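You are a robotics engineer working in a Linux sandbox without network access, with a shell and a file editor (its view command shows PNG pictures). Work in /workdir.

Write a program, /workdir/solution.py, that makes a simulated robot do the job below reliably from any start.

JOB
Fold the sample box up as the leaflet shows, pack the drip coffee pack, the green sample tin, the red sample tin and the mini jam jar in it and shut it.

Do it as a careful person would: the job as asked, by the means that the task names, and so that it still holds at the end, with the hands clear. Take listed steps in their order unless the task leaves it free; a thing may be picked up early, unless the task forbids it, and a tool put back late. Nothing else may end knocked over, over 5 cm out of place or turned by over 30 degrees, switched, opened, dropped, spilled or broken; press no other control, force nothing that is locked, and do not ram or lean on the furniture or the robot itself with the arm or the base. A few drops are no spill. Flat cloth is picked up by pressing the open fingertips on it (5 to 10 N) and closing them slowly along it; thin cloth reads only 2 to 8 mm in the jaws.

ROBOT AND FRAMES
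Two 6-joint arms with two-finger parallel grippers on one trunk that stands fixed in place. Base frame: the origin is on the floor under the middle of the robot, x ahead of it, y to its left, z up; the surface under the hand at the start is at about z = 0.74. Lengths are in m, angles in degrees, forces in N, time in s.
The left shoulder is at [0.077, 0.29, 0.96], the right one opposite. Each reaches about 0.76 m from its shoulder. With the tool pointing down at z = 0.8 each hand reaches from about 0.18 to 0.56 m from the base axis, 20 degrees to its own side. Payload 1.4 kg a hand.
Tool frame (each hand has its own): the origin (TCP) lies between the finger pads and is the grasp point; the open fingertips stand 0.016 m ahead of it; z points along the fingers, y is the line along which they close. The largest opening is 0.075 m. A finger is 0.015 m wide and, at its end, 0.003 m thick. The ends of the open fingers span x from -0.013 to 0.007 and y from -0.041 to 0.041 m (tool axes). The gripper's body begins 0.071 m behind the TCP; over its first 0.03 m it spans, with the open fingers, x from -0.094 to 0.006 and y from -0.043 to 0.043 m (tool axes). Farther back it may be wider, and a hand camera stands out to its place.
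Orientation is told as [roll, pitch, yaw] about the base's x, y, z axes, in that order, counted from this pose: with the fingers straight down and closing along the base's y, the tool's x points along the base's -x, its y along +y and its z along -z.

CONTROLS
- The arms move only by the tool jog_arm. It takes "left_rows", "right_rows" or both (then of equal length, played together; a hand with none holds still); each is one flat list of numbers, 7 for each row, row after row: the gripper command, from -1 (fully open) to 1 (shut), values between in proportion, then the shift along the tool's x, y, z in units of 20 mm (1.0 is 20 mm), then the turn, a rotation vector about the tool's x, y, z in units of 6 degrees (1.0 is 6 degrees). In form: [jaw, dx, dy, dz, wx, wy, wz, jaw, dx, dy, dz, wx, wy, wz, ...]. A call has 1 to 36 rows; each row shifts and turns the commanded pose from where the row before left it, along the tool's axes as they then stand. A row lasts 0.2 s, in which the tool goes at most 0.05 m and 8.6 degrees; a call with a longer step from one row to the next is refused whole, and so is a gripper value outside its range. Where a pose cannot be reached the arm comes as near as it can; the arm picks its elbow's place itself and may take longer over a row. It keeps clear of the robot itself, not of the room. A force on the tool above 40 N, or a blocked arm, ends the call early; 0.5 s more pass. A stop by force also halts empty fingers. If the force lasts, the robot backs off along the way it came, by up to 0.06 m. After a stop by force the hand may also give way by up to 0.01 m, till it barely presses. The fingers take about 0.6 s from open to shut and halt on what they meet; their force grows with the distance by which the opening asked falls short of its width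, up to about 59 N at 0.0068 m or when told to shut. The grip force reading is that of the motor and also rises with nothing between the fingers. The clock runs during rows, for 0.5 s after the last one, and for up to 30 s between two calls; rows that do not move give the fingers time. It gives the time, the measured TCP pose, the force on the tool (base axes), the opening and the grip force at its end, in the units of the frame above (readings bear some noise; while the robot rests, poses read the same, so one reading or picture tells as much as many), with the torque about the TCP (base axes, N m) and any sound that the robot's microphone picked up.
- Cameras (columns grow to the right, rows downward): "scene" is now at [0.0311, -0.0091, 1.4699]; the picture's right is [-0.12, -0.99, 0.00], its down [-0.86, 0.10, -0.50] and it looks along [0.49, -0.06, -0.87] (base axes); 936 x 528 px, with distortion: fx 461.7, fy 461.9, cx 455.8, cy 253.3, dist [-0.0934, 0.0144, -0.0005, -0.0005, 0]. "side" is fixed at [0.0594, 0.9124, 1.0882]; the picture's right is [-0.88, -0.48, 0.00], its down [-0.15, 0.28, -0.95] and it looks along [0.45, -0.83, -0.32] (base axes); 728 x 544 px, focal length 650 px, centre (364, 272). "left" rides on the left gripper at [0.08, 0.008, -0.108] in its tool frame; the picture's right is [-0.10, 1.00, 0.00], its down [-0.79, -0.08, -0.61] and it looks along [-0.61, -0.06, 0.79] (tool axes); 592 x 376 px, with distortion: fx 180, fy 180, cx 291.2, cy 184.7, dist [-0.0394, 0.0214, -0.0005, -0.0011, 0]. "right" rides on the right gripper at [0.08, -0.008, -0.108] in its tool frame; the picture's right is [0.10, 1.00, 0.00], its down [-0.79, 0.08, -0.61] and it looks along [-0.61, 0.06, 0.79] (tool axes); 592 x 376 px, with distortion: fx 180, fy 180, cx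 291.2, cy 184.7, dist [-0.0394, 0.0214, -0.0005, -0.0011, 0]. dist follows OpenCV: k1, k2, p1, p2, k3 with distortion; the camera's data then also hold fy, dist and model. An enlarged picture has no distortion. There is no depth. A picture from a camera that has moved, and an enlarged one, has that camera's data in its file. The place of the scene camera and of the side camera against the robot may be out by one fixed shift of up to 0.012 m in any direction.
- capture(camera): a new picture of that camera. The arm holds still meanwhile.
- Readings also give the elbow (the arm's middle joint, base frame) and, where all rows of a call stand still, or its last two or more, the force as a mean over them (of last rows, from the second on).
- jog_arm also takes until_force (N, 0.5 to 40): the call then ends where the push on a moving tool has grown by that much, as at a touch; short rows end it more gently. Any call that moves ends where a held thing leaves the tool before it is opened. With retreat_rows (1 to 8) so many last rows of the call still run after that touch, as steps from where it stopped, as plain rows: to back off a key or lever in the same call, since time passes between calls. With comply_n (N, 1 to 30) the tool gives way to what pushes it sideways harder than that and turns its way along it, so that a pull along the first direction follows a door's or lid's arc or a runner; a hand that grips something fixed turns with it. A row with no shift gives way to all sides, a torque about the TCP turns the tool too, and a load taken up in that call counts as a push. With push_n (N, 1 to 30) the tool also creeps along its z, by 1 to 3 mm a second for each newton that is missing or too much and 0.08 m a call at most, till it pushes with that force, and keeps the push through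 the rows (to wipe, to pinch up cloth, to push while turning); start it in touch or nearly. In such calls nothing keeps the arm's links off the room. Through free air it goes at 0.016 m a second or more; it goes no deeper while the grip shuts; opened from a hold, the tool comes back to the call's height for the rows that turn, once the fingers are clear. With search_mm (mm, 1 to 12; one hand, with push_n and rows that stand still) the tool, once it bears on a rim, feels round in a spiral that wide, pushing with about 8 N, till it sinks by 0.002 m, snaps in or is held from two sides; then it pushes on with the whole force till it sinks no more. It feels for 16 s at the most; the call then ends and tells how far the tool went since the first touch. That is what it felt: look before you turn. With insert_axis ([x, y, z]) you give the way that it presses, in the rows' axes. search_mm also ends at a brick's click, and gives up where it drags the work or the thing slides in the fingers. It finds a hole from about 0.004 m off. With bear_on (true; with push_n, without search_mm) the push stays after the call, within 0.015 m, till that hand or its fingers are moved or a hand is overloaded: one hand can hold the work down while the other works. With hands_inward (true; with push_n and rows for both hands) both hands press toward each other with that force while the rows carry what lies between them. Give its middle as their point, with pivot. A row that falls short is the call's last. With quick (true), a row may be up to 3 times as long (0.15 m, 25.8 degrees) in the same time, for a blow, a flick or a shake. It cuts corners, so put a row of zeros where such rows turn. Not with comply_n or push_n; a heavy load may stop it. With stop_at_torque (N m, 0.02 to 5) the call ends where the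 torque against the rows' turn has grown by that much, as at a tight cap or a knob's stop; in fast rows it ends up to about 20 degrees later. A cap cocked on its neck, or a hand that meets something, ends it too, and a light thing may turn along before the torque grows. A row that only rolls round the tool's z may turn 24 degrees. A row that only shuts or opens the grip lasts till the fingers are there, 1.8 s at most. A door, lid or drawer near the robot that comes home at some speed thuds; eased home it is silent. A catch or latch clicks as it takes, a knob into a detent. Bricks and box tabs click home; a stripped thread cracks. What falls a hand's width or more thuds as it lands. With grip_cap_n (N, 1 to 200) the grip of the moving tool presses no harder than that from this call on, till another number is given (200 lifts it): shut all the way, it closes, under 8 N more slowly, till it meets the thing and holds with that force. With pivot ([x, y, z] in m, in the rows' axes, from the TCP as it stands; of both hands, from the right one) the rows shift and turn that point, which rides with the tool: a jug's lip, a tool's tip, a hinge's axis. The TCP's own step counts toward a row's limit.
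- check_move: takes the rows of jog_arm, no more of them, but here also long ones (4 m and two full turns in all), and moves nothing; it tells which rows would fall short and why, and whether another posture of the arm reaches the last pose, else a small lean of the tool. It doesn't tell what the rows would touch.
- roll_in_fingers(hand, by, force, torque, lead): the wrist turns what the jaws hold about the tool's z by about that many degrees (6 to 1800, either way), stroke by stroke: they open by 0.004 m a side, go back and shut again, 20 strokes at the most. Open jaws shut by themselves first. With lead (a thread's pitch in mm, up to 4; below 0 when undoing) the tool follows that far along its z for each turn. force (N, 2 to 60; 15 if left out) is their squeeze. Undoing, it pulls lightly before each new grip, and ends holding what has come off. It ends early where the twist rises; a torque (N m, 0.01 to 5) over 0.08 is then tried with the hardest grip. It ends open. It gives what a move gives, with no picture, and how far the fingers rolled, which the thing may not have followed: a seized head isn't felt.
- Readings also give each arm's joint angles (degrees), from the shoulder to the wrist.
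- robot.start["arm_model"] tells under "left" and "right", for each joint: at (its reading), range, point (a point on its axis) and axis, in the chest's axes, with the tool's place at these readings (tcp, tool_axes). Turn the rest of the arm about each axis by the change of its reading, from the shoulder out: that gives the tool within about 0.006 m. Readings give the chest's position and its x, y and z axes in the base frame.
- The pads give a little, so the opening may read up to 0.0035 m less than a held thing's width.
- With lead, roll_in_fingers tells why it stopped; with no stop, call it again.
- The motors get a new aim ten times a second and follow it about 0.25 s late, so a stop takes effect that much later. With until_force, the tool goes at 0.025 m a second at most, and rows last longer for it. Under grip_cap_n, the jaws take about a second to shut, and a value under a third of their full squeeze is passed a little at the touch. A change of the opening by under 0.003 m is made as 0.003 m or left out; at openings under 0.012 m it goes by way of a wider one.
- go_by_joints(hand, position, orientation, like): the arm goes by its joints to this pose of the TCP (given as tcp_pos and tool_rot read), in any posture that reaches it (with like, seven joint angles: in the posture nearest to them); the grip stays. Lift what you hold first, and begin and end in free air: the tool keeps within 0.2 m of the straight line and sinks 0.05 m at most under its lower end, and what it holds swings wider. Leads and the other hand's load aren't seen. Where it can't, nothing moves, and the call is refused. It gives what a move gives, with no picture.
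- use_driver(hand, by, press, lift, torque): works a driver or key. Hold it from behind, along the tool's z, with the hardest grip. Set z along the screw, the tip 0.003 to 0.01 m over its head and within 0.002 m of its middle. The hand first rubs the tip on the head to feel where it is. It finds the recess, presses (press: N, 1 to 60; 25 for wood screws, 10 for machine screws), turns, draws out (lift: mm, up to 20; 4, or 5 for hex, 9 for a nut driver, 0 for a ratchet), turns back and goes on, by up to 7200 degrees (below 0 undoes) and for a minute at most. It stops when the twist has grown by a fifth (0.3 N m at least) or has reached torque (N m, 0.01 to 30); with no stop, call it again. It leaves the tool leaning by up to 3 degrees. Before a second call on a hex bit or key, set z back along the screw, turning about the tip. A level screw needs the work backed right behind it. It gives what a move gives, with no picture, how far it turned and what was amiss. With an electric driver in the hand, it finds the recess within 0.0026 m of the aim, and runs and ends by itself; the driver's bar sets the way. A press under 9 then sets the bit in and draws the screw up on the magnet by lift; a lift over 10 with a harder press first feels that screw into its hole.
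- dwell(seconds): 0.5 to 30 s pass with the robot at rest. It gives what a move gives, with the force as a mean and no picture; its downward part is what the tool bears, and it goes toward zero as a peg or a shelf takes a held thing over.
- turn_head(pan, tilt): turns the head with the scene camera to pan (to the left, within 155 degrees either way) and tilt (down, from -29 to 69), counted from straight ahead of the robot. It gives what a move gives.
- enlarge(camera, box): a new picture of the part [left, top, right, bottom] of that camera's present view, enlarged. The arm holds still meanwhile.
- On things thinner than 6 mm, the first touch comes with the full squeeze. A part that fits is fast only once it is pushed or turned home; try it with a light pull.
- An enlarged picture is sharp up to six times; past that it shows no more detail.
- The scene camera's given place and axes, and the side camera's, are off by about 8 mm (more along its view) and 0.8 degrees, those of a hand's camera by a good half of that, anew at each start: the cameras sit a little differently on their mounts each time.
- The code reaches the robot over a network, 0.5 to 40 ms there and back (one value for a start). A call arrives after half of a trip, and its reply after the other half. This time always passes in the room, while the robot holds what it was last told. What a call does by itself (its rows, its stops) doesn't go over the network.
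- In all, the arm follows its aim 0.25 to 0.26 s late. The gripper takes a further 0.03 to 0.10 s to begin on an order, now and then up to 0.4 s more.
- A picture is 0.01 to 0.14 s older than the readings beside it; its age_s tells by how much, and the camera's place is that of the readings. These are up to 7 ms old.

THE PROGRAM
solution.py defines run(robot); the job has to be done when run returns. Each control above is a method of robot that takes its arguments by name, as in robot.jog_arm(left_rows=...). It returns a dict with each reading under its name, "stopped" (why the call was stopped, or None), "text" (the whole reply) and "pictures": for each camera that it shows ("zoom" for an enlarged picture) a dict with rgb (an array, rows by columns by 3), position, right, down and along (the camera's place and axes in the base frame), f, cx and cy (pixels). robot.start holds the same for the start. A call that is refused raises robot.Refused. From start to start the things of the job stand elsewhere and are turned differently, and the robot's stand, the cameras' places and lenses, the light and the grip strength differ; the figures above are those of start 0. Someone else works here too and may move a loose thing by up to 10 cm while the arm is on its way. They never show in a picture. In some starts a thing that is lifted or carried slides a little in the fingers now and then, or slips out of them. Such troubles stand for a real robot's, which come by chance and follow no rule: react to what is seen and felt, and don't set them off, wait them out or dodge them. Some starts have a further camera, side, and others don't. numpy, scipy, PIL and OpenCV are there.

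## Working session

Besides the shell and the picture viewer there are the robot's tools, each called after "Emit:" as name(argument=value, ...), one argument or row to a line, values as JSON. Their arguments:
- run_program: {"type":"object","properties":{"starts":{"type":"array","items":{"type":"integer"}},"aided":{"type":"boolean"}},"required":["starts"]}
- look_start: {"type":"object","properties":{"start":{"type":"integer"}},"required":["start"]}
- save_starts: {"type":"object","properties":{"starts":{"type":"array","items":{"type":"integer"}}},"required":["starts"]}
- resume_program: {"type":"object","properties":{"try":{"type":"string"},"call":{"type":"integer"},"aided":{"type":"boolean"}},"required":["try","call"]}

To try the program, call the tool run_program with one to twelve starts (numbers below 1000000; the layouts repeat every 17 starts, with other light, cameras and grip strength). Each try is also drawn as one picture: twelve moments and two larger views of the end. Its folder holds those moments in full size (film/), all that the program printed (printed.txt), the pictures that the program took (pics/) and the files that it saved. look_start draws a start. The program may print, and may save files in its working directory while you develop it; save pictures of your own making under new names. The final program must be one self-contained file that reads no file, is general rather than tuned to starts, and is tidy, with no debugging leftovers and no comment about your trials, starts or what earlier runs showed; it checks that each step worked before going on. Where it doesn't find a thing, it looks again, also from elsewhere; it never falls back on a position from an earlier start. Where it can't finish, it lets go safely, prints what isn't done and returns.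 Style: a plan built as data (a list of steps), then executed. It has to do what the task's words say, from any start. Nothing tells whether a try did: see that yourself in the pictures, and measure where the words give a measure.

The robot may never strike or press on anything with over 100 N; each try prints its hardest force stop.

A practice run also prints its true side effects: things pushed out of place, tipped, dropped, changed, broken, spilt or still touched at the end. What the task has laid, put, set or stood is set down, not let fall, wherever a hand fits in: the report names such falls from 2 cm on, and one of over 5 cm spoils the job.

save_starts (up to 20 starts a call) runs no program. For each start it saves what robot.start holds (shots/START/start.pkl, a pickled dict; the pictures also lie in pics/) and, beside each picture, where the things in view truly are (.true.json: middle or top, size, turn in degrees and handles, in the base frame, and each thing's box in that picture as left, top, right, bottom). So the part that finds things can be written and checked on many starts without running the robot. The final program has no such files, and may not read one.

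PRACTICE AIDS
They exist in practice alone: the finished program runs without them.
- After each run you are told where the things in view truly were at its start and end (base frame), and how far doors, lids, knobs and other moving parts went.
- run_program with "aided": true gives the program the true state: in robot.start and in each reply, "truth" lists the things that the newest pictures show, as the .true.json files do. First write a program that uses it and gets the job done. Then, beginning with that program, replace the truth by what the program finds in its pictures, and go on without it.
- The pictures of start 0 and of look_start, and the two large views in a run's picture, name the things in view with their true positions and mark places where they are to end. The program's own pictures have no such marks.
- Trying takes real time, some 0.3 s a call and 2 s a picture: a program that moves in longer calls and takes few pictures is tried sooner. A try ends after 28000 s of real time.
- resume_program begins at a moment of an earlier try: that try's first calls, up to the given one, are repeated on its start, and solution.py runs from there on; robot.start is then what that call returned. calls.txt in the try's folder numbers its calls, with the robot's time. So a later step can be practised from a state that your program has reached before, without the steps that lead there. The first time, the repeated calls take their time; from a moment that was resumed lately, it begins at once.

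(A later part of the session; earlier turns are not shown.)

```bash
cd /workdir && wc -l src/*.py dev/tail.py && cat /tmp/body.py && cat src/z_plan.py && cat src/h_lid.py
```

```text
  240 src/a_model.py
  249 src/b_sight.py
  124 src/b_things.py
  334 src/c_hand.py
  118 src/d_job.py
  264 src/e_move.py
  152 src/f_fold.py
  138 src/g_front.py
  169 src/h_lid.py
   29 src/z_plan.py
  119 dev/tail.py
 1936 total

TRACE['shut the lid']=('B Lid Fl',[1,2])
def run(robot): dev_run(robot)


# --------------------------------------------------------------------------- the plan

PLAN = [
    ("find the flat box", find_blank),
    ("calibrate the left arm", partial(calibrate, side="left")),
    ("calibrate the right arm", partial(calibrate, side="right")),
    ("find the samples", find_samples),
    ("clear the work place", clear_work_place),
    ("lay the blank out", partial(move_box, pose=first_pose)),
    ("fold the right wall up", partial(fold, name="right wall", goal=72, top=138)),
    ("set the box straight", partial(move_box, pose=folding_pose)),
    ("fold the left wall up", partial(fold, name="left wall", goal=72, top=138, lean=-15)),
    ("fold the back ears in", fold_back_ears),
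    ("fold the front ears in", fold_front_ears),
    ("crease the wall top", partial(fold, name="wall top", goal=14, top=78, along=-0.01, lean=-11, last_roll=31, dwell=0)),
    ("close the front wall", close_front_wall),
    ("set the box for packing", partial(move_box, pose=packing_pose)),
    ("check the back ears", check_back_ears),
    ("fold the flap up", partial(fold, name="flap", goal=40, top=100, lean=-10)),
    ("fold the right wing up", partial(fold, name="right wing", goal=83, top=150)),
    ("fold the left wing up", partial(fold, name="left wing", goal=83, top=150, lean=-15)),
    ("pack the coffee pack", partial(pack, name="coffee pack")),
    ("pack the green tin", partial(pack, name="green tin")),
    ("pack the red tin", partial(pack, name="red tin")),
    ("pack the jam jar", partial(pack, name="jam jar")),
    ("shut the lid", shut_lid),
]


# ---------------------------------------------------------------------------- packing

def packing_pose(job):
    """Where the lid's edges are folded and the box is packed."""
    corners = [(0.137, 0.145), (0.137, 0.265), (0.07, 0.325), (0.09, 0.0)]
    return work_pose(job, (0.385, 0.06, -15), corners, (-0.0815, 0.205))


def is_packed(job, sample):
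    """Whether the right hand's camera shows the sample standing in its place in the box."""
    x, y, yaw, leans = sample.slot
    if np.abs(job.box.of(sample.place)[:2]).max() > 0.08:
        return False
    job.watch(job.right, lambda box: grasp(box.at(x, y, HALF), box.yaw + yaw, leans[0], 0.06).raised(0.075))
    sample.place = job.box.at(x, y, HALF)
    if fit_sample(job.look(job.right), sample, 0.02) > 0.7:
        corners = job.box.of(sample.solid(sample.yaw) + sample.place)
        return bool((np.abs(corners[:, :2] - (0, 0.003)) < (0.079, 0.066)).all())
    find_samples(job, [sample])
    return False


def pack(job, name):
    """Put a sample in its place in the box."""
    sample = next(sample for sample in job.samples if sample.name == name)
    x, y, yaw, leans = sample.slot

    def put(_, lean):
        return grasp(job.box.at(x, y, HALF), job.box.yaw + yaw, lean, OPEN)

    job.park(job.left)
    for _ in range(6):
        if is_packed(job, sample):
            return
        if not job.box.near(job.station, 0.014, 5):
            job.park(job.right)
            bring_back(job)
            job.park(job.left)
        carry(job, sample, put, leans, 0.072)
    raise Trouble(f"the {name} does not get into the box")


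# ---------------------------------------------------------------------------- the lid

class Lid:
    """Aims about the lid, for the angles `back` of the back wall and `lid` of the lid's own crease."""

    def __init__(self, box, along=0.0):
        self.plane = Plane(box, "back wall", along)

    @staticmethod
    def spot(back, lid, reach, gap=0.0):
        """A place on the lid's outer face."""
        return 0.0505 * ray(back) + reach * ray(back + lid) - gap * ray(back + lid + 90)

    def pinching(self, back, lid, pull=0, reach=0.021, width=0.003, squeeze=OPEN, **more):
        """The flap lies between the left hand's fingers."""
        plane, total = self.plane, back + lid
        flap = total + np.interp(total, (0, 30), (58, 45))
        return Aim(plane.at(*self.spot(back, lid, 0.1483) + reach * ray(flap)), plane.axes(flap - 90, -min(28, 12 + 0.3 * total)),
                   width, 0, plane.way(*pull * ray(total + 60)), squeeze=squeeze, **more)

    def pushing(self, back, lid, reach, tilt, push, gap=0.003):
        """The left hand's closed fingers push the lid."""
        plane = self.plane
        return Aim(plane.at(*self.spot(back, lid, reach, gap)), plane.axes(-tilt, np.interp(tilt, (15, 30), (-15, -28))), 0, 0,
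                   plane.way(*push * ray(back + lid + 90)))

    def tucking(self, back, lid, flap, gap=0.004):
        """The right hand's closed fingers push the flap in."""
        plane, way = self.plane, back + lid + flap
        return Aim(plane.at(*self.spot(back, lid, 0.1483) + 0.031 * ray(way) - gap * ray(way + 90)), plane.axes(50, -10), 0, 0,
                   plane.way(*np.clip((flap - 50) / 30, 0, 2) * ray(way + 90)))


def look_at_lid(job):
    """Measure the lid from behind; returns the angles of its two creases."""
    job.watch(job.left, lambda box: Lid(box).pushing(20, 0, 0.22, 40, 0), {"back wall": (0, 95), "lid": (0, 95)})
    return job.box.angle["back wall"], job.box.angle["lid"]


def hold_box(job):
    """Hold the box down by a tin in it, leaning out of the lid's way."""
    tin = next(sample for sample in job.samples if sample.name == "green tin")
    hold_down(job, job.right, (*tin.slot[:2], HALF + tin.size[2]), turn(X, 45) @ tool(0, -10, 0), 0, 11)


def crease_back_wall(job):
    """Pull the lid up by its flap, till it stays high enough for a finger to get under it."""
    hand = job.left
    for _ in range(5):
        back, lid = look_at_lid(job)
        if back + lid > 22:
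            return back, lid
        aims = Lid(job.box)
        hand.insist(aims.pinching(back, lid, 0, 0.065, 0.03, 0))
        hand.settle(0.003)
        hand.insist(aims.pinching(back, lid, 0, 0.021, 0.03, 0), step=0.015)
        hand.settle(0.003)
        hand.insist(aims.pinching(back, lid, rows=3), rest=5, grip=12)
        hand.trim = np.zeros(6)
        hand.insist(*[aims.pinching(angle, 5, 2) for angle in np.linspace(back + 8, 65, 6)], step=0.025)
        job.link.wait(4)
        free = partial(aims.pinching, 30, 3, 0, width=0.06, squeeze=0)
        hand.insist(aims.pinching(50, 4, 1), aims.pinching(34, 3), free(rows=3), free(reach=0.085), rest=0)
        job.box.angle["back wall"] = 32
    raise Trouble("the back wall does not come up")


def swing_lid(job, back, lid):
    """Push the back wall up and the lid over, till the flap hangs above the front wall."""
    hand, aims = job.left, Lid(job.box)
    under = aims.pushing(back, lid, 0.115, 48, 0, 0.05)
    under.tip[2] = max(under.tip[2], TABLE + 0.02)
    hand.insist(under.but(tip=under.tip + aims.plane.way(0.06, 0)), under)
    hand.trim = np.zeros(6)
    raising = [(15, 25, 0.11, 52, 1.5), (30, 25, 0.095, 54, 2), (46, 25, 0.07, 54, 2.5), (62, 25, 0.045, 52, 3.2),
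               (78, 22, 0.04, 48, 3.5), (90, 18, 0.04, 45, 3.5)]
    hand.insist(*[aims.pushing(*row) for row in raising if row[0] + row[1] > back + lid + 5], step=0.025)
    job.link.wait(4)
    offset = hand.follow([aims.pushing(90, angle, reach, 42, push) for angle, reach, push in
                          ((14, 0.075, 2.5), (16, 0.125, 2), (26, 0.128, 2.2), (34, 0.125, 1.8))], tolerance=0.005, most=0.015, tries=2)
    job.link.wait(3)
    held = job.right.aim.raised(0)
    job.right.insist(held, held.but(tip=held.tip - 0.05 * held.axes[:, 2]), held.but(tip=held.tip + aims.plane.way(-0.12, 0.06)), rest=0)
    return hand.follow([aims.pushing(90, *row, 1.7) for row in ((45, 0.118, 38), (56, 0.108, 34), (66, 0.097, 30))],
                       offset, 0.003, 0.015, tries=2)


def tuck_flap(job, offset):
    """Guide the flap in behind the front wall as the lid comes down."""
    left, right, pushing = job.left, job.right, Lid(job.box).pushing
    job.box.angle.update({"back wall": 90, "lid": 66})
    job.watch(right, lambda box: Lid(box, -0.01).tucking(90, 66, 50).but(tip=box.at(-0.01, -0.15, 0.1)),
              {"back wall": (70, 94), "lid": (40, 90), "flap": (15, 110)})
    back, lid, flap = (job.box.angle[name] for name in ("back wall", "lid", "flap"))
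    tucking, ahead = Lid(job.box, -0.01).tucking, back + lid - 156
    right.insist(tucking(back, lid, flap, 0.03), tucking(back, lid, flap, 0.012))
    right.settle(0.003)
    right.trim = np.zeros(6)
    lead = right.follow([tucking(back, lid, angle) for angle in np.linspace(min(flap + 10, 100), 106, 4)], tolerance=0.003, most=0.012, tries=2)
    for angle in (72, 78):
        offset = left.follow([pushing(90, angle - ahead, 0.095, 30, 2)], offset, 0.003, 0.015, tries=2)
        if angle < 75:
            right.follow([tucking(back, 90 + angle - back, 108)], lead, 0.003, 0.012, tries=2)
    away = right.here()
    right.insist(*[away.but(tip=away.tip + Lid(job.box).plane.way(u, z)) for u, z in ((-0.02, 0.004), (-0.09, 0.04))], rest=0)


def shut_lid(job):
    hand = job.left
    for _ in range(5):
        job.park(job.right)
        hold_box(job)
        tuck_flap(job, swing_lid(job, *crease_back_wall(job)))
        aims = Lid(job.box)
        hand.insist(*[aims.pushing(90, angle, 0.11, 15, push).but(rows=3) for angle, push in ((84, 3), (90, 6), (90, 11))])
        job.link.wait(10)
        hand.insist(*[aims.pushing(90, angle, 0.11, tilt, 0) for angle, tilt in ((90, 15), (75, 22), (55, 32), (30, 42), (0, 45))],
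                    aims.pushing(50, 0, 0.17, 45, 0), rest=0)
        job.link.wait(3)
        job.box.angle.update({"back wall": 90, "lid": 90, "flap": 90})
        job.watch(job.right, lambda box: Lid(box).tucking(90, 66, 50).but(tip=box.at(0, -0.16, 0.1)), {"back wall": (30, 94), "lid": (20, 94)})
        if min(job.box.angle["back wall"], job.box.angle["lid"]) > 85:
            return
        job.box.angle["flap"] = 55
    raise Trouble("the lid does not stay shut")
```

```bash
cd /workdir && cat src/a_model.py src/c_hand.py
```

```text
"""Fold the sample box as its leaflet shows, pack the four samples and shut it.

The box is an articulated model that is fitted to the pictures before and after each
step.  The soft arms are first calibrated against the flat blank; they then press by
being commanded beyond the work, as far as the joints' stiffness asks for.

Box frame: origin in the middle of the base, x from the left to the right side wall,
y from the front wall to the lid.  Lengths are in m and angles in degrees unless noted.
"""
from dataclasses import dataclass, field, replace
from functools import partial

import cv2
import numpy as np
from scipy.ndimage import map_coordinates
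from scipy.optimize import least_squares
from scipy.spatial.transform import Rotation

X, Y, Z = np.eye(3)
NONE = np.zeros(3)
HANDS = ("left", "right")
TABLE = 0.74        # height of the table top
HALF = 0.0015       # half the card's thickness
TIP = 0.016         # from the TCP to the fingertips
OPEN = 0.075        # widest opening of the jaws


class Trouble(Exception):
    """A step cannot go on as planned."""


# --------------------------------------------------------------------------- geometry

def turn(axis, degrees):
    """Rotation matrix about a unit axis."""
    return cv2.Rodrigues(np.radians(degrees) * np.asarray(axis, float))[0]


def twist(vector):
    """Rotation matrix of a rotation vector in radians."""
    return cv2.Rodrigues(np.asarray(vector, float))[0]


def between(first, second):
    """Rotation vector (radians, axes of `first`) from one orientation to another."""
    return Rotation.from_matrix(first.T @ second).as_rotvec()


def tool(roll=0, pitch=0, yaw=0):
    """Tool axes for the robot's roll, pitch and yaw."""
    return turn(Z, yaw) @ turn(Y, pitch) @ turn(X, roll) @ np.diag([-1.0, 1, -1])


def angles_of(axes):
    return Rotation.from_matrix(axes @ np.diag([-1.0, 1, -1])).as_euler("xyz", degrees=True)


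def cos(degrees):
    return np.cos(np.radians(degrees))


def sin(degrees):
    return np.sin(np.radians(degrees))


def ray(degrees):
    return np.array([cos(degrees), sin(degrees)])


def unit(vectors):
    return vectors / (np.linalg.norm(vectors, axis=-1, keepdims=True) + 1e-12)


def dot(a, b):
    return (a * b).sum(-1)


# ---------------------------------------------------------------------------- the box

class Panel:
    """A convex piece of the flat blank, hinged to its parent (given in mm)."""

    def __init__(self, parent, hinge, outward, outline):
        self.parent = parent
        self.hinge = np.r_[hinge, 0] / 1000
        self.outward = np.r_[outward, 0.0]
        self.axis = np.cross(self.outward, Z)
        self.outline = np.c_[outline, np.zeros(len(outline))] / 1000
        self.middle = self.outline.mean(0)
        self.sides = np.roll(self.outline, -1, 0) - self.outline
        normals = unit(np.cross(self.sides, Z))
        self.normals = normals * np.sign(dot(normals, self.outline - self.middle))[:, None]
        self.limits = dot(self.normals, self.outline)

    def holds(self, points):
        """Which points of the flat blank lie on this panel."""
        return (points @ self.normals.T <= self.limits).all(-1)


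def blank():
    """The panels of the blank, parents first."""
    def across(parent, near, far, width, end=None):
        end = end or width
        return Panel(parent, (0, near), (0, np.sign(near)),
                     [(-width, near), (width, near), (end, far), (-end, far)])

    panels = {"base": Panel(None, (0, 0), (0, 1), [(-86.5, -79), (86.5, -79), (86.5, 79), (-86.5, 79)]),
              "front wall": across("base", -79, -129.4, 88),
              "wall top": across("front wall", -129.4, -136, 84.4),
              "inner wall": across("wall top", -136, -183.3, 84.4, 81.1),
              "back wall": across("base", 79, 129.5, 88),
              "lid": across("back wall", 129.5, 277.8, 82.6),
              "flap": across("lid", 277.8, 319.5, 77, 65.5)}
    wall = np.array([(86.5, -76), (137, -76), (137, 76), (86.5, 76)])
    ear = np.array([(90, 76), (135.1, 76), (135.1, 114.2), (125.3, 134.3), (90, 134.3)])
    wing = np.array([(81.5, 136.3), (90.2, 138), (99, 143), (106.4, 151.9), (115.1, 165),
                     (124.2, 181.7), (124.2, 254.6), (81.5, 271)])
    for side, s in (("right", 1), ("left", -1)):
        panels[side + " wall"] = Panel("base", (86.5 * s, 0), (s, 0), wall * (s, 1))
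        panels[side + " wing"] = Panel("lid", (81.5 * s, 205), (s, 0), wing * (s, 1))
        for end, e in (("back", 1), ("front", -1)):
            panels[f"{side} {end} ear"] = Panel(side + " wall", (112 * s, 76 * e), (0, e), ear * (s, e))
    return panels


PANELS = blank()
NAMES = list(PANELS)


def carried_by(name):
    """The panel and all that hang from it."""
    return [name] + [n for child, p in PANELS.items() if p.parent == name for n in carried_by(child)]


def length_of(name):
    """How far a panel, with all that hang from it, reaches out from its crease."""
    panel = PANELS[name]
    return max(((PANELS[n].outline - panel.hinge) @ panel.outward).max() for n in carried_by(name))


def rim_points(step=0.005):
    """Points along every panel's outline: panel index, place, outward normal."""
    index, places, normals = [], [], []
    for i, panel in enumerate(PANELS.values()):
        for corner, side, normal in zip(panel.outline, panel.sides, panel.normals):
            length = np.linalg.norm(side)
            for s in np.linspace(0.004, length - 0.004, int(length / step)) * (length > 0.009):
                index.append(i)
                places.append(corner + side * s / length)
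                normals.append(normal)
    return np.array(index), np.array(places), np.array(normals)


def face_points(step=0.01):
    """Points spread over every panel's face: panel index, place."""
    grid = np.stack(np.meshgrid(np.arange(-0.135, 0.14, step), np.arange(-0.185, 0.32, step), [0.0]), -1)
    grid = grid.reshape(-1, 3)
    inner = [grid[(grid @ p.normals.T < p.limits - 0.004).all(1)] for p in PANELS.values()]
    return np.repeat(np.arange(len(inner)), [len(g) for g in inner]), np.vstack(inner)


RIM = rim_points()
FACES = face_points()


class Box:
    """Where the box lies and how far each crease is folded."""

    def __init__(self, place, yaw, angle=None):
        self.centre = np.r_[place[:2], TABLE + HALF]
        self.yaw = yaw
        self.angle = dict(angle or dict.fromkeys(NAMES, 0.0))

    def copy(self):
        return Box(self.centre, self.yaw, self.angle)

    @property
    def axes(self):
        return turn(Z, self.yaw)

    def near(self, other, distance, degrees):
        return np.linalg.norm(self.centre - other.centre) < distance and abs(self.yaw - other.yaw) < degrees

    def at(self, x, y, z=0.0):
        return self.centre + self.axes @ [x, y, z]

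    def of(self, points):
        return (points - self.centre) @ self.axes

    def frames(self):
        """Rotation and shift of each panel, from the flat blank to the base frame."""
        found = {"base": (self.axes, self.centre)}
        for name in NAMES[1:]:
            panel = PANELS[name]
            axes, shift = found[panel.parent]
            fold = turn(panel.axis, self.angle[name])
            found[name] = axes @ fold, shift + axes @ (panel.hinge - fold @ panel.hinge)
        return np.array([f[0] for f in found.values()]), np.array([f[1] for f in found.values()])

    def outlines(self):
        return [p.outline @ axes.T + shift for p, axes, shift in zip(PANELS.values(), *self.frames())]


def first_hit(frames, eye, points, skip):
    """For the rays from `eye` through `points`: how far behind each point the nearest
    panel other than `skip` lies (inf for none), and that panel's index."""
    rays = points - eye
    far = np.linalg.norm(rays, axis=1)
    depth = np.full((len(NAMES), len(points)), np.inf)
    for i, (panel, axes, shift) in enumerate(zip(PANELS.values(), *frames)):
        start, way = (eye - shift) @ axes, rays @ axes
        share = -start[2] / np.where(np.abs(way[:, 2]) < 1e-9, 1e-9, way[:, 2])
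        hit = (share > 0) & (skip != i) & panel.holds(start + share[:, None] * way)
        depth[i, hit] = (share[hit] - 1) * far[hit]
    return depth.min(0), depth.argmin(0)



class Plane:
    """The upright plane across a crease: u runs outward from the crease, z upward."""

    def __init__(self, box, name, along=0.0):
        panel = PANELS[name]
        self.origin = box.at(*(panel.hinge + along * np.abs(panel.axis)))
        self.out = box.axes @ panel.outward
        self.outer = int(panel.outward.sum())     # the finger on the outer side

    def way(self, u, z):
        return u * self.out + z * Z

    def at(self, u, z):
        return self.origin + self.way(u, z)

    def of(self, point):
        return np.array([self.out, Z]) @ (point - self.origin)

    def axes(self, roll, lean=0):
        """Tool axes for closing in the plane; roll lifts the outer finger, lean tips the hand sideways."""
        across = self.outer * self.out
        return turn(np.cross(self.out, Z), roll) @ np.c_[np.cross(Z, across), across, -Z] @ turn(Y, lean)

# --------------------------------------------------------------------------- the arms

JOINTS = [0, 1, 3, 4, 5, 6]                             # the third reading is a dummy
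STIFFNESS = np.array([80, 80, 80, 10, 10, 10.0])        # of the joint servos, N m / rad
FLEX = np.array([0.03, 0.03, 0.03, 0.55, 0.55, 0.55])   # unseen by the encoders, degrees / N m
MASSES = np.array([1.47, 0.98, 0.47, 0.4, 0.75])        # links and gripper, kg
SPARE = np.array([2, 2, 18, 2, 2, 2])                   # of each joint's range, degrees
DECK = (0.185, 0.865)                                   # the hands stay ahead of or above the robot's deck
BULK = np.array([(0.08, 0, -0.108)] + [(x, y, -0.071) for x in (0.006, -0.094) for y in (-0.043, 0.043)])


@dataclass
class Aim:
    """Where a fingertip is to be and what it is to exert there.

    `finger` is -1 or 1 for the finger on that side of the tool's y, 0 for between them.
    `squeeze` asks the jaws for that much less than `width`."""
    tip: np.ndarray
    axes: np.ndarray
    width: float = OPEN
    finger: int = 0
    force: np.ndarray = field(default_factory=NONE.copy)
    torque: np.ndarray = field(default_factory=NONE.copy)
    squeeze: float = 0.0
    rows: int = 1

    @property
    def tcp(self):
        return self.tip - self.axes @ [0, self.finger * self.width / 2, TIP]

    @property
    def jaw(self):
        return float(np.clip(1 - 2 * (self.width - self.squeeze) / OPEN, -1, 1))

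    def but(self, **changes):
        return replace(self, **changes)

    def raised(self, height):
        """The same pose higher up, and exerting nothing."""
        return Aim(self.tip + height * Z, self.axes, self.width, self.finger, squeeze=self.squeeze)


class Arm:
    """Kinematics of one arm, with the errors that calibration finds."""

    def __init__(self, start, name):
        model = start["arm_model"][name]
        self.home, self.range = np.array(model["at"])[JOINTS], np.array(model["range"])[JOINTS]
        self.points = np.array(model["point"])[JOINTS] + start["chest position"]
        self.spindles = unit(np.array(model["axis"])[JOINTS])
        self.tcp = np.array(model["tcp"]) + start["chest position"]
        self.tool = Rotation.from_matrix(np.array(model["tool_axes"]).T).as_matrix()
        self.offsets, self.shift = np.zeros(6), np.zeros(3)

    def forward(self, joints):
        """TCP, tool axes, and a point on and the direction of each joint's axis."""
        axes, shift, points, spindles = np.eye(3), np.zeros(3), [], []
        for point, spindle, angle in zip(self.points, self.spindles, joints - self.home):
            points.append(axes @ point + shift)
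            spindles.append(axes @ spindle)
            rotation = turn(spindle, angle)
            axes, shift = axes @ rotation, shift + axes @ (point - rotation @ point)
        return axes @ self.tcp + shift, axes @ self.tool, np.array(points), np.array(spindles)

    def inverse(self, tcp, axes, joints):
        """Joint angles near the given ones for a pose, and by how far they miss it."""
        for _ in range(60):
            place, now, points, spindles = self.forward(joints)
            error = np.r_[tcp - place, 0.2 * now @ between(now, axes)]
            if np.linalg.norm(error) < 5e-5:
                break
            jacobian = np.r_[np.cross(spindles, place - points).T, 0.2 * spindles.T]
            step = np.degrees(np.linalg.solve(jacobian.T @ jacobian + 2e-5 * np.eye(6), jacobian.T @ error))
            joints = np.clip(joints + step * min(1, 25 / np.abs(step).max()), *self.range.T)
        return joints, np.linalg.norm(error)

    def loads(self, joints, aim=None):
        """Torques on the joints from the arm's weight, and those that an aim's push needs."""
        tcp, axes, points, spindles = self.forward(joints)
        centres = np.array([(points[1] + points[2]) / 2, (points[2] + points[3]) / 2, points[4], points[5],
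                            tcp + axes @ [-0.03, 0, -0.09]])
        beyond = np.arange(5) >= np.arange(6)[:, None] - 1
        weight = -9.81 * (np.cross(spindles[:, None], centres - points[:, None])[..., 2] * beyond) @ MASSES
        if aim is None:
            return weight, np.zeros(6)
        contact = tcp + axes @ [0, aim.finger * aim.width / 2, TIP]
        return weight, np.cross(spindles, contact - points) @ aim.force + spindles @ aim.torque

    def command(self, aim, joints):
        """Joint command for an aim, the true joint angles there, and the miss."""
        joints, miss = self.inverse(aim.tcp - self.shift, aim.axes, joints)
        weight, push = self.loads(joints, aim)
        return joints - self.offsets - FLEX * (weight - push) + np.degrees(push / STIFFNESS), joints, miss

    def true_pose(self, joints, aim=None):
        weight, push = self.loads(joints, aim)
        tcp, axes, _, _ = self.forward(joints + self.offsets + FLEX * (weight - push))
        return tcp + self.shift, axes


class Hand:
    """Moves one arm by aims and takes its camera's pictures."""

    def __init__(self, link, name):
        self.link, self.name = link, name
        self.arm = Arm(link.state, name)
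        self.mount = np.zeros(6)
        self.table = None
        self.aim = None
        self.trim = np.zeros(6)
        self.target = self.reading
        self.adrift = True

    @property
    def reading(self):
        return np.array(self.link.state[self.name + "_tcp_pos"]), tool(*self.link.state[self.name + "_tool_rot"])

    @property
    def joints(self):
        return np.array(self.link.state[self.name + "_joint angles"])[JOINTS]

    @property
    def width(self):
        return min(self.link.state[self.name + "_opening"], OPEN)

    @property
    def axes(self):
        return self.arm.true_pose(self.joints, self.aim)[1]

    def tip(self, finger=0):
        tcp, axes = self.arm.true_pose(self.joints, self.aim)
        return tcp + axes @ [0, finger * self.width / 2, TIP]

    def here(self, **changes):
        """An aim at the present pose."""
        return Aim(self.tip(), self.axes, self.width).but(**changes)

    def solve(self, aim, joints=None):
        """Joint command and true joint angles for an aim, or None where it is out of reach."""
        for seed in (self.joints if joints is None else joints, np.array([0, 60, 60, 40, 90, 0.0])):
            command, found, miss = self.arm.command(aim, seed)
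            if miss < 0.003:
                return command, found
        return None

    def can(self, *aims):
        """Whether the arm has room for these aims, within its joints' range and clear of its deck."""
        for aim in aims:
            x, _, z = (aim.tcp + BULK @ aim.axes.T).T
            solved = None if ((x < DECK[0]) & (z < DECK[1])).any() else self.solve(aim)
            if solved is None or (np.abs(solved[0] - self.arm.range.mean(1)) > np.ptp(self.arm.range, axis=1) / 2 - SPARE).any():
                return False
        return True

    def drawn_in(self, aim):
        """An aim in free air, moved toward the shoulder if it lies too far out."""
        inward = unit((self.arm.points[0] - aim.tip) * [1, 1, 0])
        nearer = (aim.but(tip=aim.tip + pull * inward) for pull in np.arange(0, 0.1, 0.012))
        return next(filter(self.can, nearer), aim)

    def bearable(self, aim, limit=0.09):
        """The aim with no more force than a command within `limit` of it gives."""
        solved = self.solve(aim)
        lead = np.linalg.norm(self.arm.forward(solved[0])[0] - self.arm.forward(solved[1] - self.arm.offsets)[0]) if solved else 0
        share = limit / max(lead, limit)
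        return aim.but(force=share * aim.force, torque=share * aim.torque)

    def move(self, *aims, step=0.03, swing=7, rest=1, grip=None):
        """Go through the aims in straight lines; tells whether the arm ran to the end."""
        rows, joints, (tcp, axes) = [], self.joints, self.target
        for aim in aims:
            solved = self.solve(aim, joints)
            if solved is None:
                raise Trouble(f"the {self.name} hand cannot reach {aim.tip.round(3).tolist()}")
            joints = solved[1]
            goal, goal_axes, _, _ = self.arm.forward(solved[0] + self.trim)
            spin = between(axes, goal_axes)
            count = max(aim.rows, int(np.ceil(max(np.linalg.norm(goal - tcp) / step,
                                                  np.degrees(np.linalg.norm(spin)) / swing))))
            for _ in range(count):
                rows.append([aim.jaw, *(axes.T @ (goal - tcp) / count / 0.02), *(np.degrees(spin) / count / 6)])
                axes = axes @ twist(spin / count)
            tcp = goal
        rows += [[aims[-1].jaw] + [0] * 6] * rest
        self.aim, self.target = aims[-1], (tcp, axes)
        options = {} if grip is None else {"grip_cap_n": grip}
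        for first in range(0, len(rows), 36):
            flat = [float(value) for row in rows[first:first + 36] for value in row]
            reply = self.link.call("jog_arm", **{self.name + "_rows": flat}, **options)
            if reply["stopped"] or any("out of reach" in key for key in reply):
                self.aim, self.target, self.adrift = self.aim.raised(0), self.reading, True
                self.trim = np.zeros(6)
                return False
        return True

    def insist(self, *aims, **options):
        """Move, and after a stop go on to the last aim."""
        return self.move(*aims, **options) or self.move(aims[-1], **options)

    def swing_to(self, aim):
        """Go by the joints through free air; the grip stays."""
        solved = self.solve(aim)
        if solved is None:
            raise Trouble(f"the {self.name} hand cannot reach {aim.tip.round(3).tolist()}")
        tcp, axes, _, _ = self.arm.forward(solved[0])
        self.trim = np.zeros(6)
        try:
            reply = self.link.call("go_by_joints", hand=self.name, position=tcp.tolist(),
                                   orientation=angles_of(axes).tolist(), like=np.insert(solved[0], 2, 0).tolist())
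        except self.link.robot.Refused:
            self.insist(aim)
            return
        self.aim, self.adrift = aim, bool(reply["stopped"])
        self.target = self.reading if self.adrift else (tcp, axes)

    def rise(self, height):
        """Go straight up, if the fingertips are lower than this above the table."""
        self.trim = np.zeros(6)
        lack = TABLE + height - min(self.tip(-1)[2], self.tip(1)[2])
        for share in (1, 0.8, 0.6):
            aim = self.here(tip=self.tip() + share * lack * Z)
            if lack > 0.006 and self.solve(aim):
                self.insist(aim, rest=0)
                return

    def let_go(self, height=0.07):
        """Stop pressing and go straight up."""
        self.insist(self.aim.raised(0), self.aim.raised(0.03), self.drawn_in(self.aim.raised(height)), rest=0)

    def travel(self, aim, height=0.085):
        """Go to an aim in free air, over the box."""
        if np.linalg.norm((aim.tip - self.tip(aim.finger))[:2]) > 0.03 or \
                np.linalg.norm(between(self.axes, aim.axes)) > 0.5:
            self.rise(height)
            self.swing_to(self.drawn_in(aim.raised(max(0, TABLE + height - aim.tip[2]))))
        elif self.adrift:
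            self.swing_to(self.here())
        self.trim = np.zeros(6)
        self.insist(aim)

    def follow(self, aims, offset=NONE, tolerance=0.004, most=0.03, tries=3, grip=None):
        """Go through aims under load, carrying along an offset that makes up for the arm's lag."""
        for aim in aims:
            for _ in range(tries):
                self.insist(aim.but(tip=aim.tip + offset), rest=0, step=0.02, grip=grip)
                error = aim.tip - self.tip(aim.finger)
                offset = np.clip(offset + 0.85 * error, -most, most)
                if np.linalg.norm(error) < tolerance:
                    break
        return offset

    def settle(self, tolerance=0.002):
        """Trim the joint command until the arm stands at its aim in spite of friction."""
        for _ in range(3):
            if np.linalg.norm(self.arm.true_pose(self.joints, self.aim)[0] - self.aim.tcp) < tolerance:
                break
            self.trim = self.trim + 0.7 * (self.solve(self.aim)[0] - self.joints)
            self.move(self.aim.but(rows=1))

    def camera_pose(self, joints, mounted, aim=None):
        """True place and axes of the camera, from its nominal pose in the tool frame."""
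        tcp, axes = self.arm.true_pose(joints, aim)
        return tcp + axes @ (mounted[0] + self.mount[:3]), axes @ twist(self.mount[3:]) @ mounted[1]

    def parts(self, tcp, axes):
        """Corner points of the two fingers and of the body's front at a pose."""
        finger = np.array([(7, 0, 16), (-13, 0, 16), (7, 3, 16), (7, 16, -25), (7, 21, -52), (7, 0, -60),
                           (-60, 0, -35), (-80, 0, -70)]) / 1000 + self.width / 2 * Y
        body = np.array([(7, 42, -56), (10, 40, -82), (10, 30, -125)]) / 1000
        return [tcp + part @ axes.T for part in (finger, finger * [1, -1, 1], np.r_[body, body * [1, -1, 1]])]

    def solids(self):
        """Corner points of solids that cover the whole arm."""
        tcp, axes = self.arm.true_pose(self.joints, self.aim)
        _, _, joints, spindles = self.arm.forward(self.joints + self.arm.offsets)
        _, shoulder, elbow, pitch, yaw, _ = joints + self.arm.shift
        crook = elbow + 0.3 * turn(spindles[2], -60) @ (pitch - elbow)
        wrist, camera = tcp + np.array([(0, 0, -0.11), BULK[0]]) @ axes.T
        limbs = [(shoulder, elbow, 0.05), (elbow, crook, 0.05), (crook, pitch, 0.04), (pitch, yaw, 0.055),
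                 (yaw, wrist, 0.045), (wrist, camera, 0.022)]
        ball = unit(np.stack(np.meshgrid(*[(-1, 0, 1)] * 3), -1).reshape(-1, 3))
        rail = np.stack(np.meshgrid((-0.045, 0.02), (-0.066, 0.066), (-0.06, -0.1)), -1).reshape(-1, 3)
        return self.parts(tcp, axes) + [tcp + rail @ axes.T] + [np.r_[a + r * ball, b + r * ball] for a, b, r in limbs]

    def look(self, hidden=()):
        """A picture of the hand's camera, with the gripper and the `hidden` solids left out."""
        view = View(self.link.picture(self.name), self.table)
        tcp, axes = self.reading
        for part in self.parts(tcp, axes):
            view.hide(part)
        view.joints, view.mounted = self.joints, (axes.T @ (view.eye - tcp), axes.T @ view.axes)
        view.eye, view.axes = self.camera_pose(view.joints, view.mounted, self.aim)
        for part in hidden:
            view.hide(part)
        self.table = view.classify().table
        return view

    def calibrate(self, views):
        """Find the joint offsets, the base's shift and the camera's mount from fitted views."""
        spread = np.r_[[3.0] * 6, 0.015, 0.015, 0.005, [0.005] * 3, [0.01] * 3]

        def misfit(values):
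            self.arm.offsets, self.arm.shift, self.mount = np.split(values * spread, [6, 9])
            errors = []
            for view in views:
                eye, axes = self.camera_pose(view.joints, view.mounted)
                tip = view.mounted[1].T @ (TIP * Z - view.mounted[0])
                errors += [(view.eye + view.axes @ tip - eye - axes @ tip) / 0.001, between(axes, view.axes) / 0.005]
            return np.r_[np.ravel(errors), values]

        start = np.r_[self.arm.offsets, self.arm.shift, self.mount] / spread
        errors = misfit(least_squares(misfit, start, loss="soft_l1").x)[:-len(spread)]
        return 0.001 * np.linalg.norm(errors.reshape(-1, 2, 3)[:, 0], axis=1)


class Link:
    """The robot's newest readings, and the clicks that it has heard."""

    def __init__(self, robot):
        self.robot, self.state, self.clicks = robot, dict(robot.start), 0

    def call(self, control, **arguments):
        reply = getattr(self.robot, control)(**arguments)
        self.state.update(reply)
        self.clicks += sum(line.count("click") for line in reply["text"].split("\n") if line.startswith("heard"))
        return reply

    def picture(self, camera):
        return self.robot.capture(camera=camera)["pictures"][camera]

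    def wait(self, seconds):
        self.call("dwell", seconds=seconds)
```

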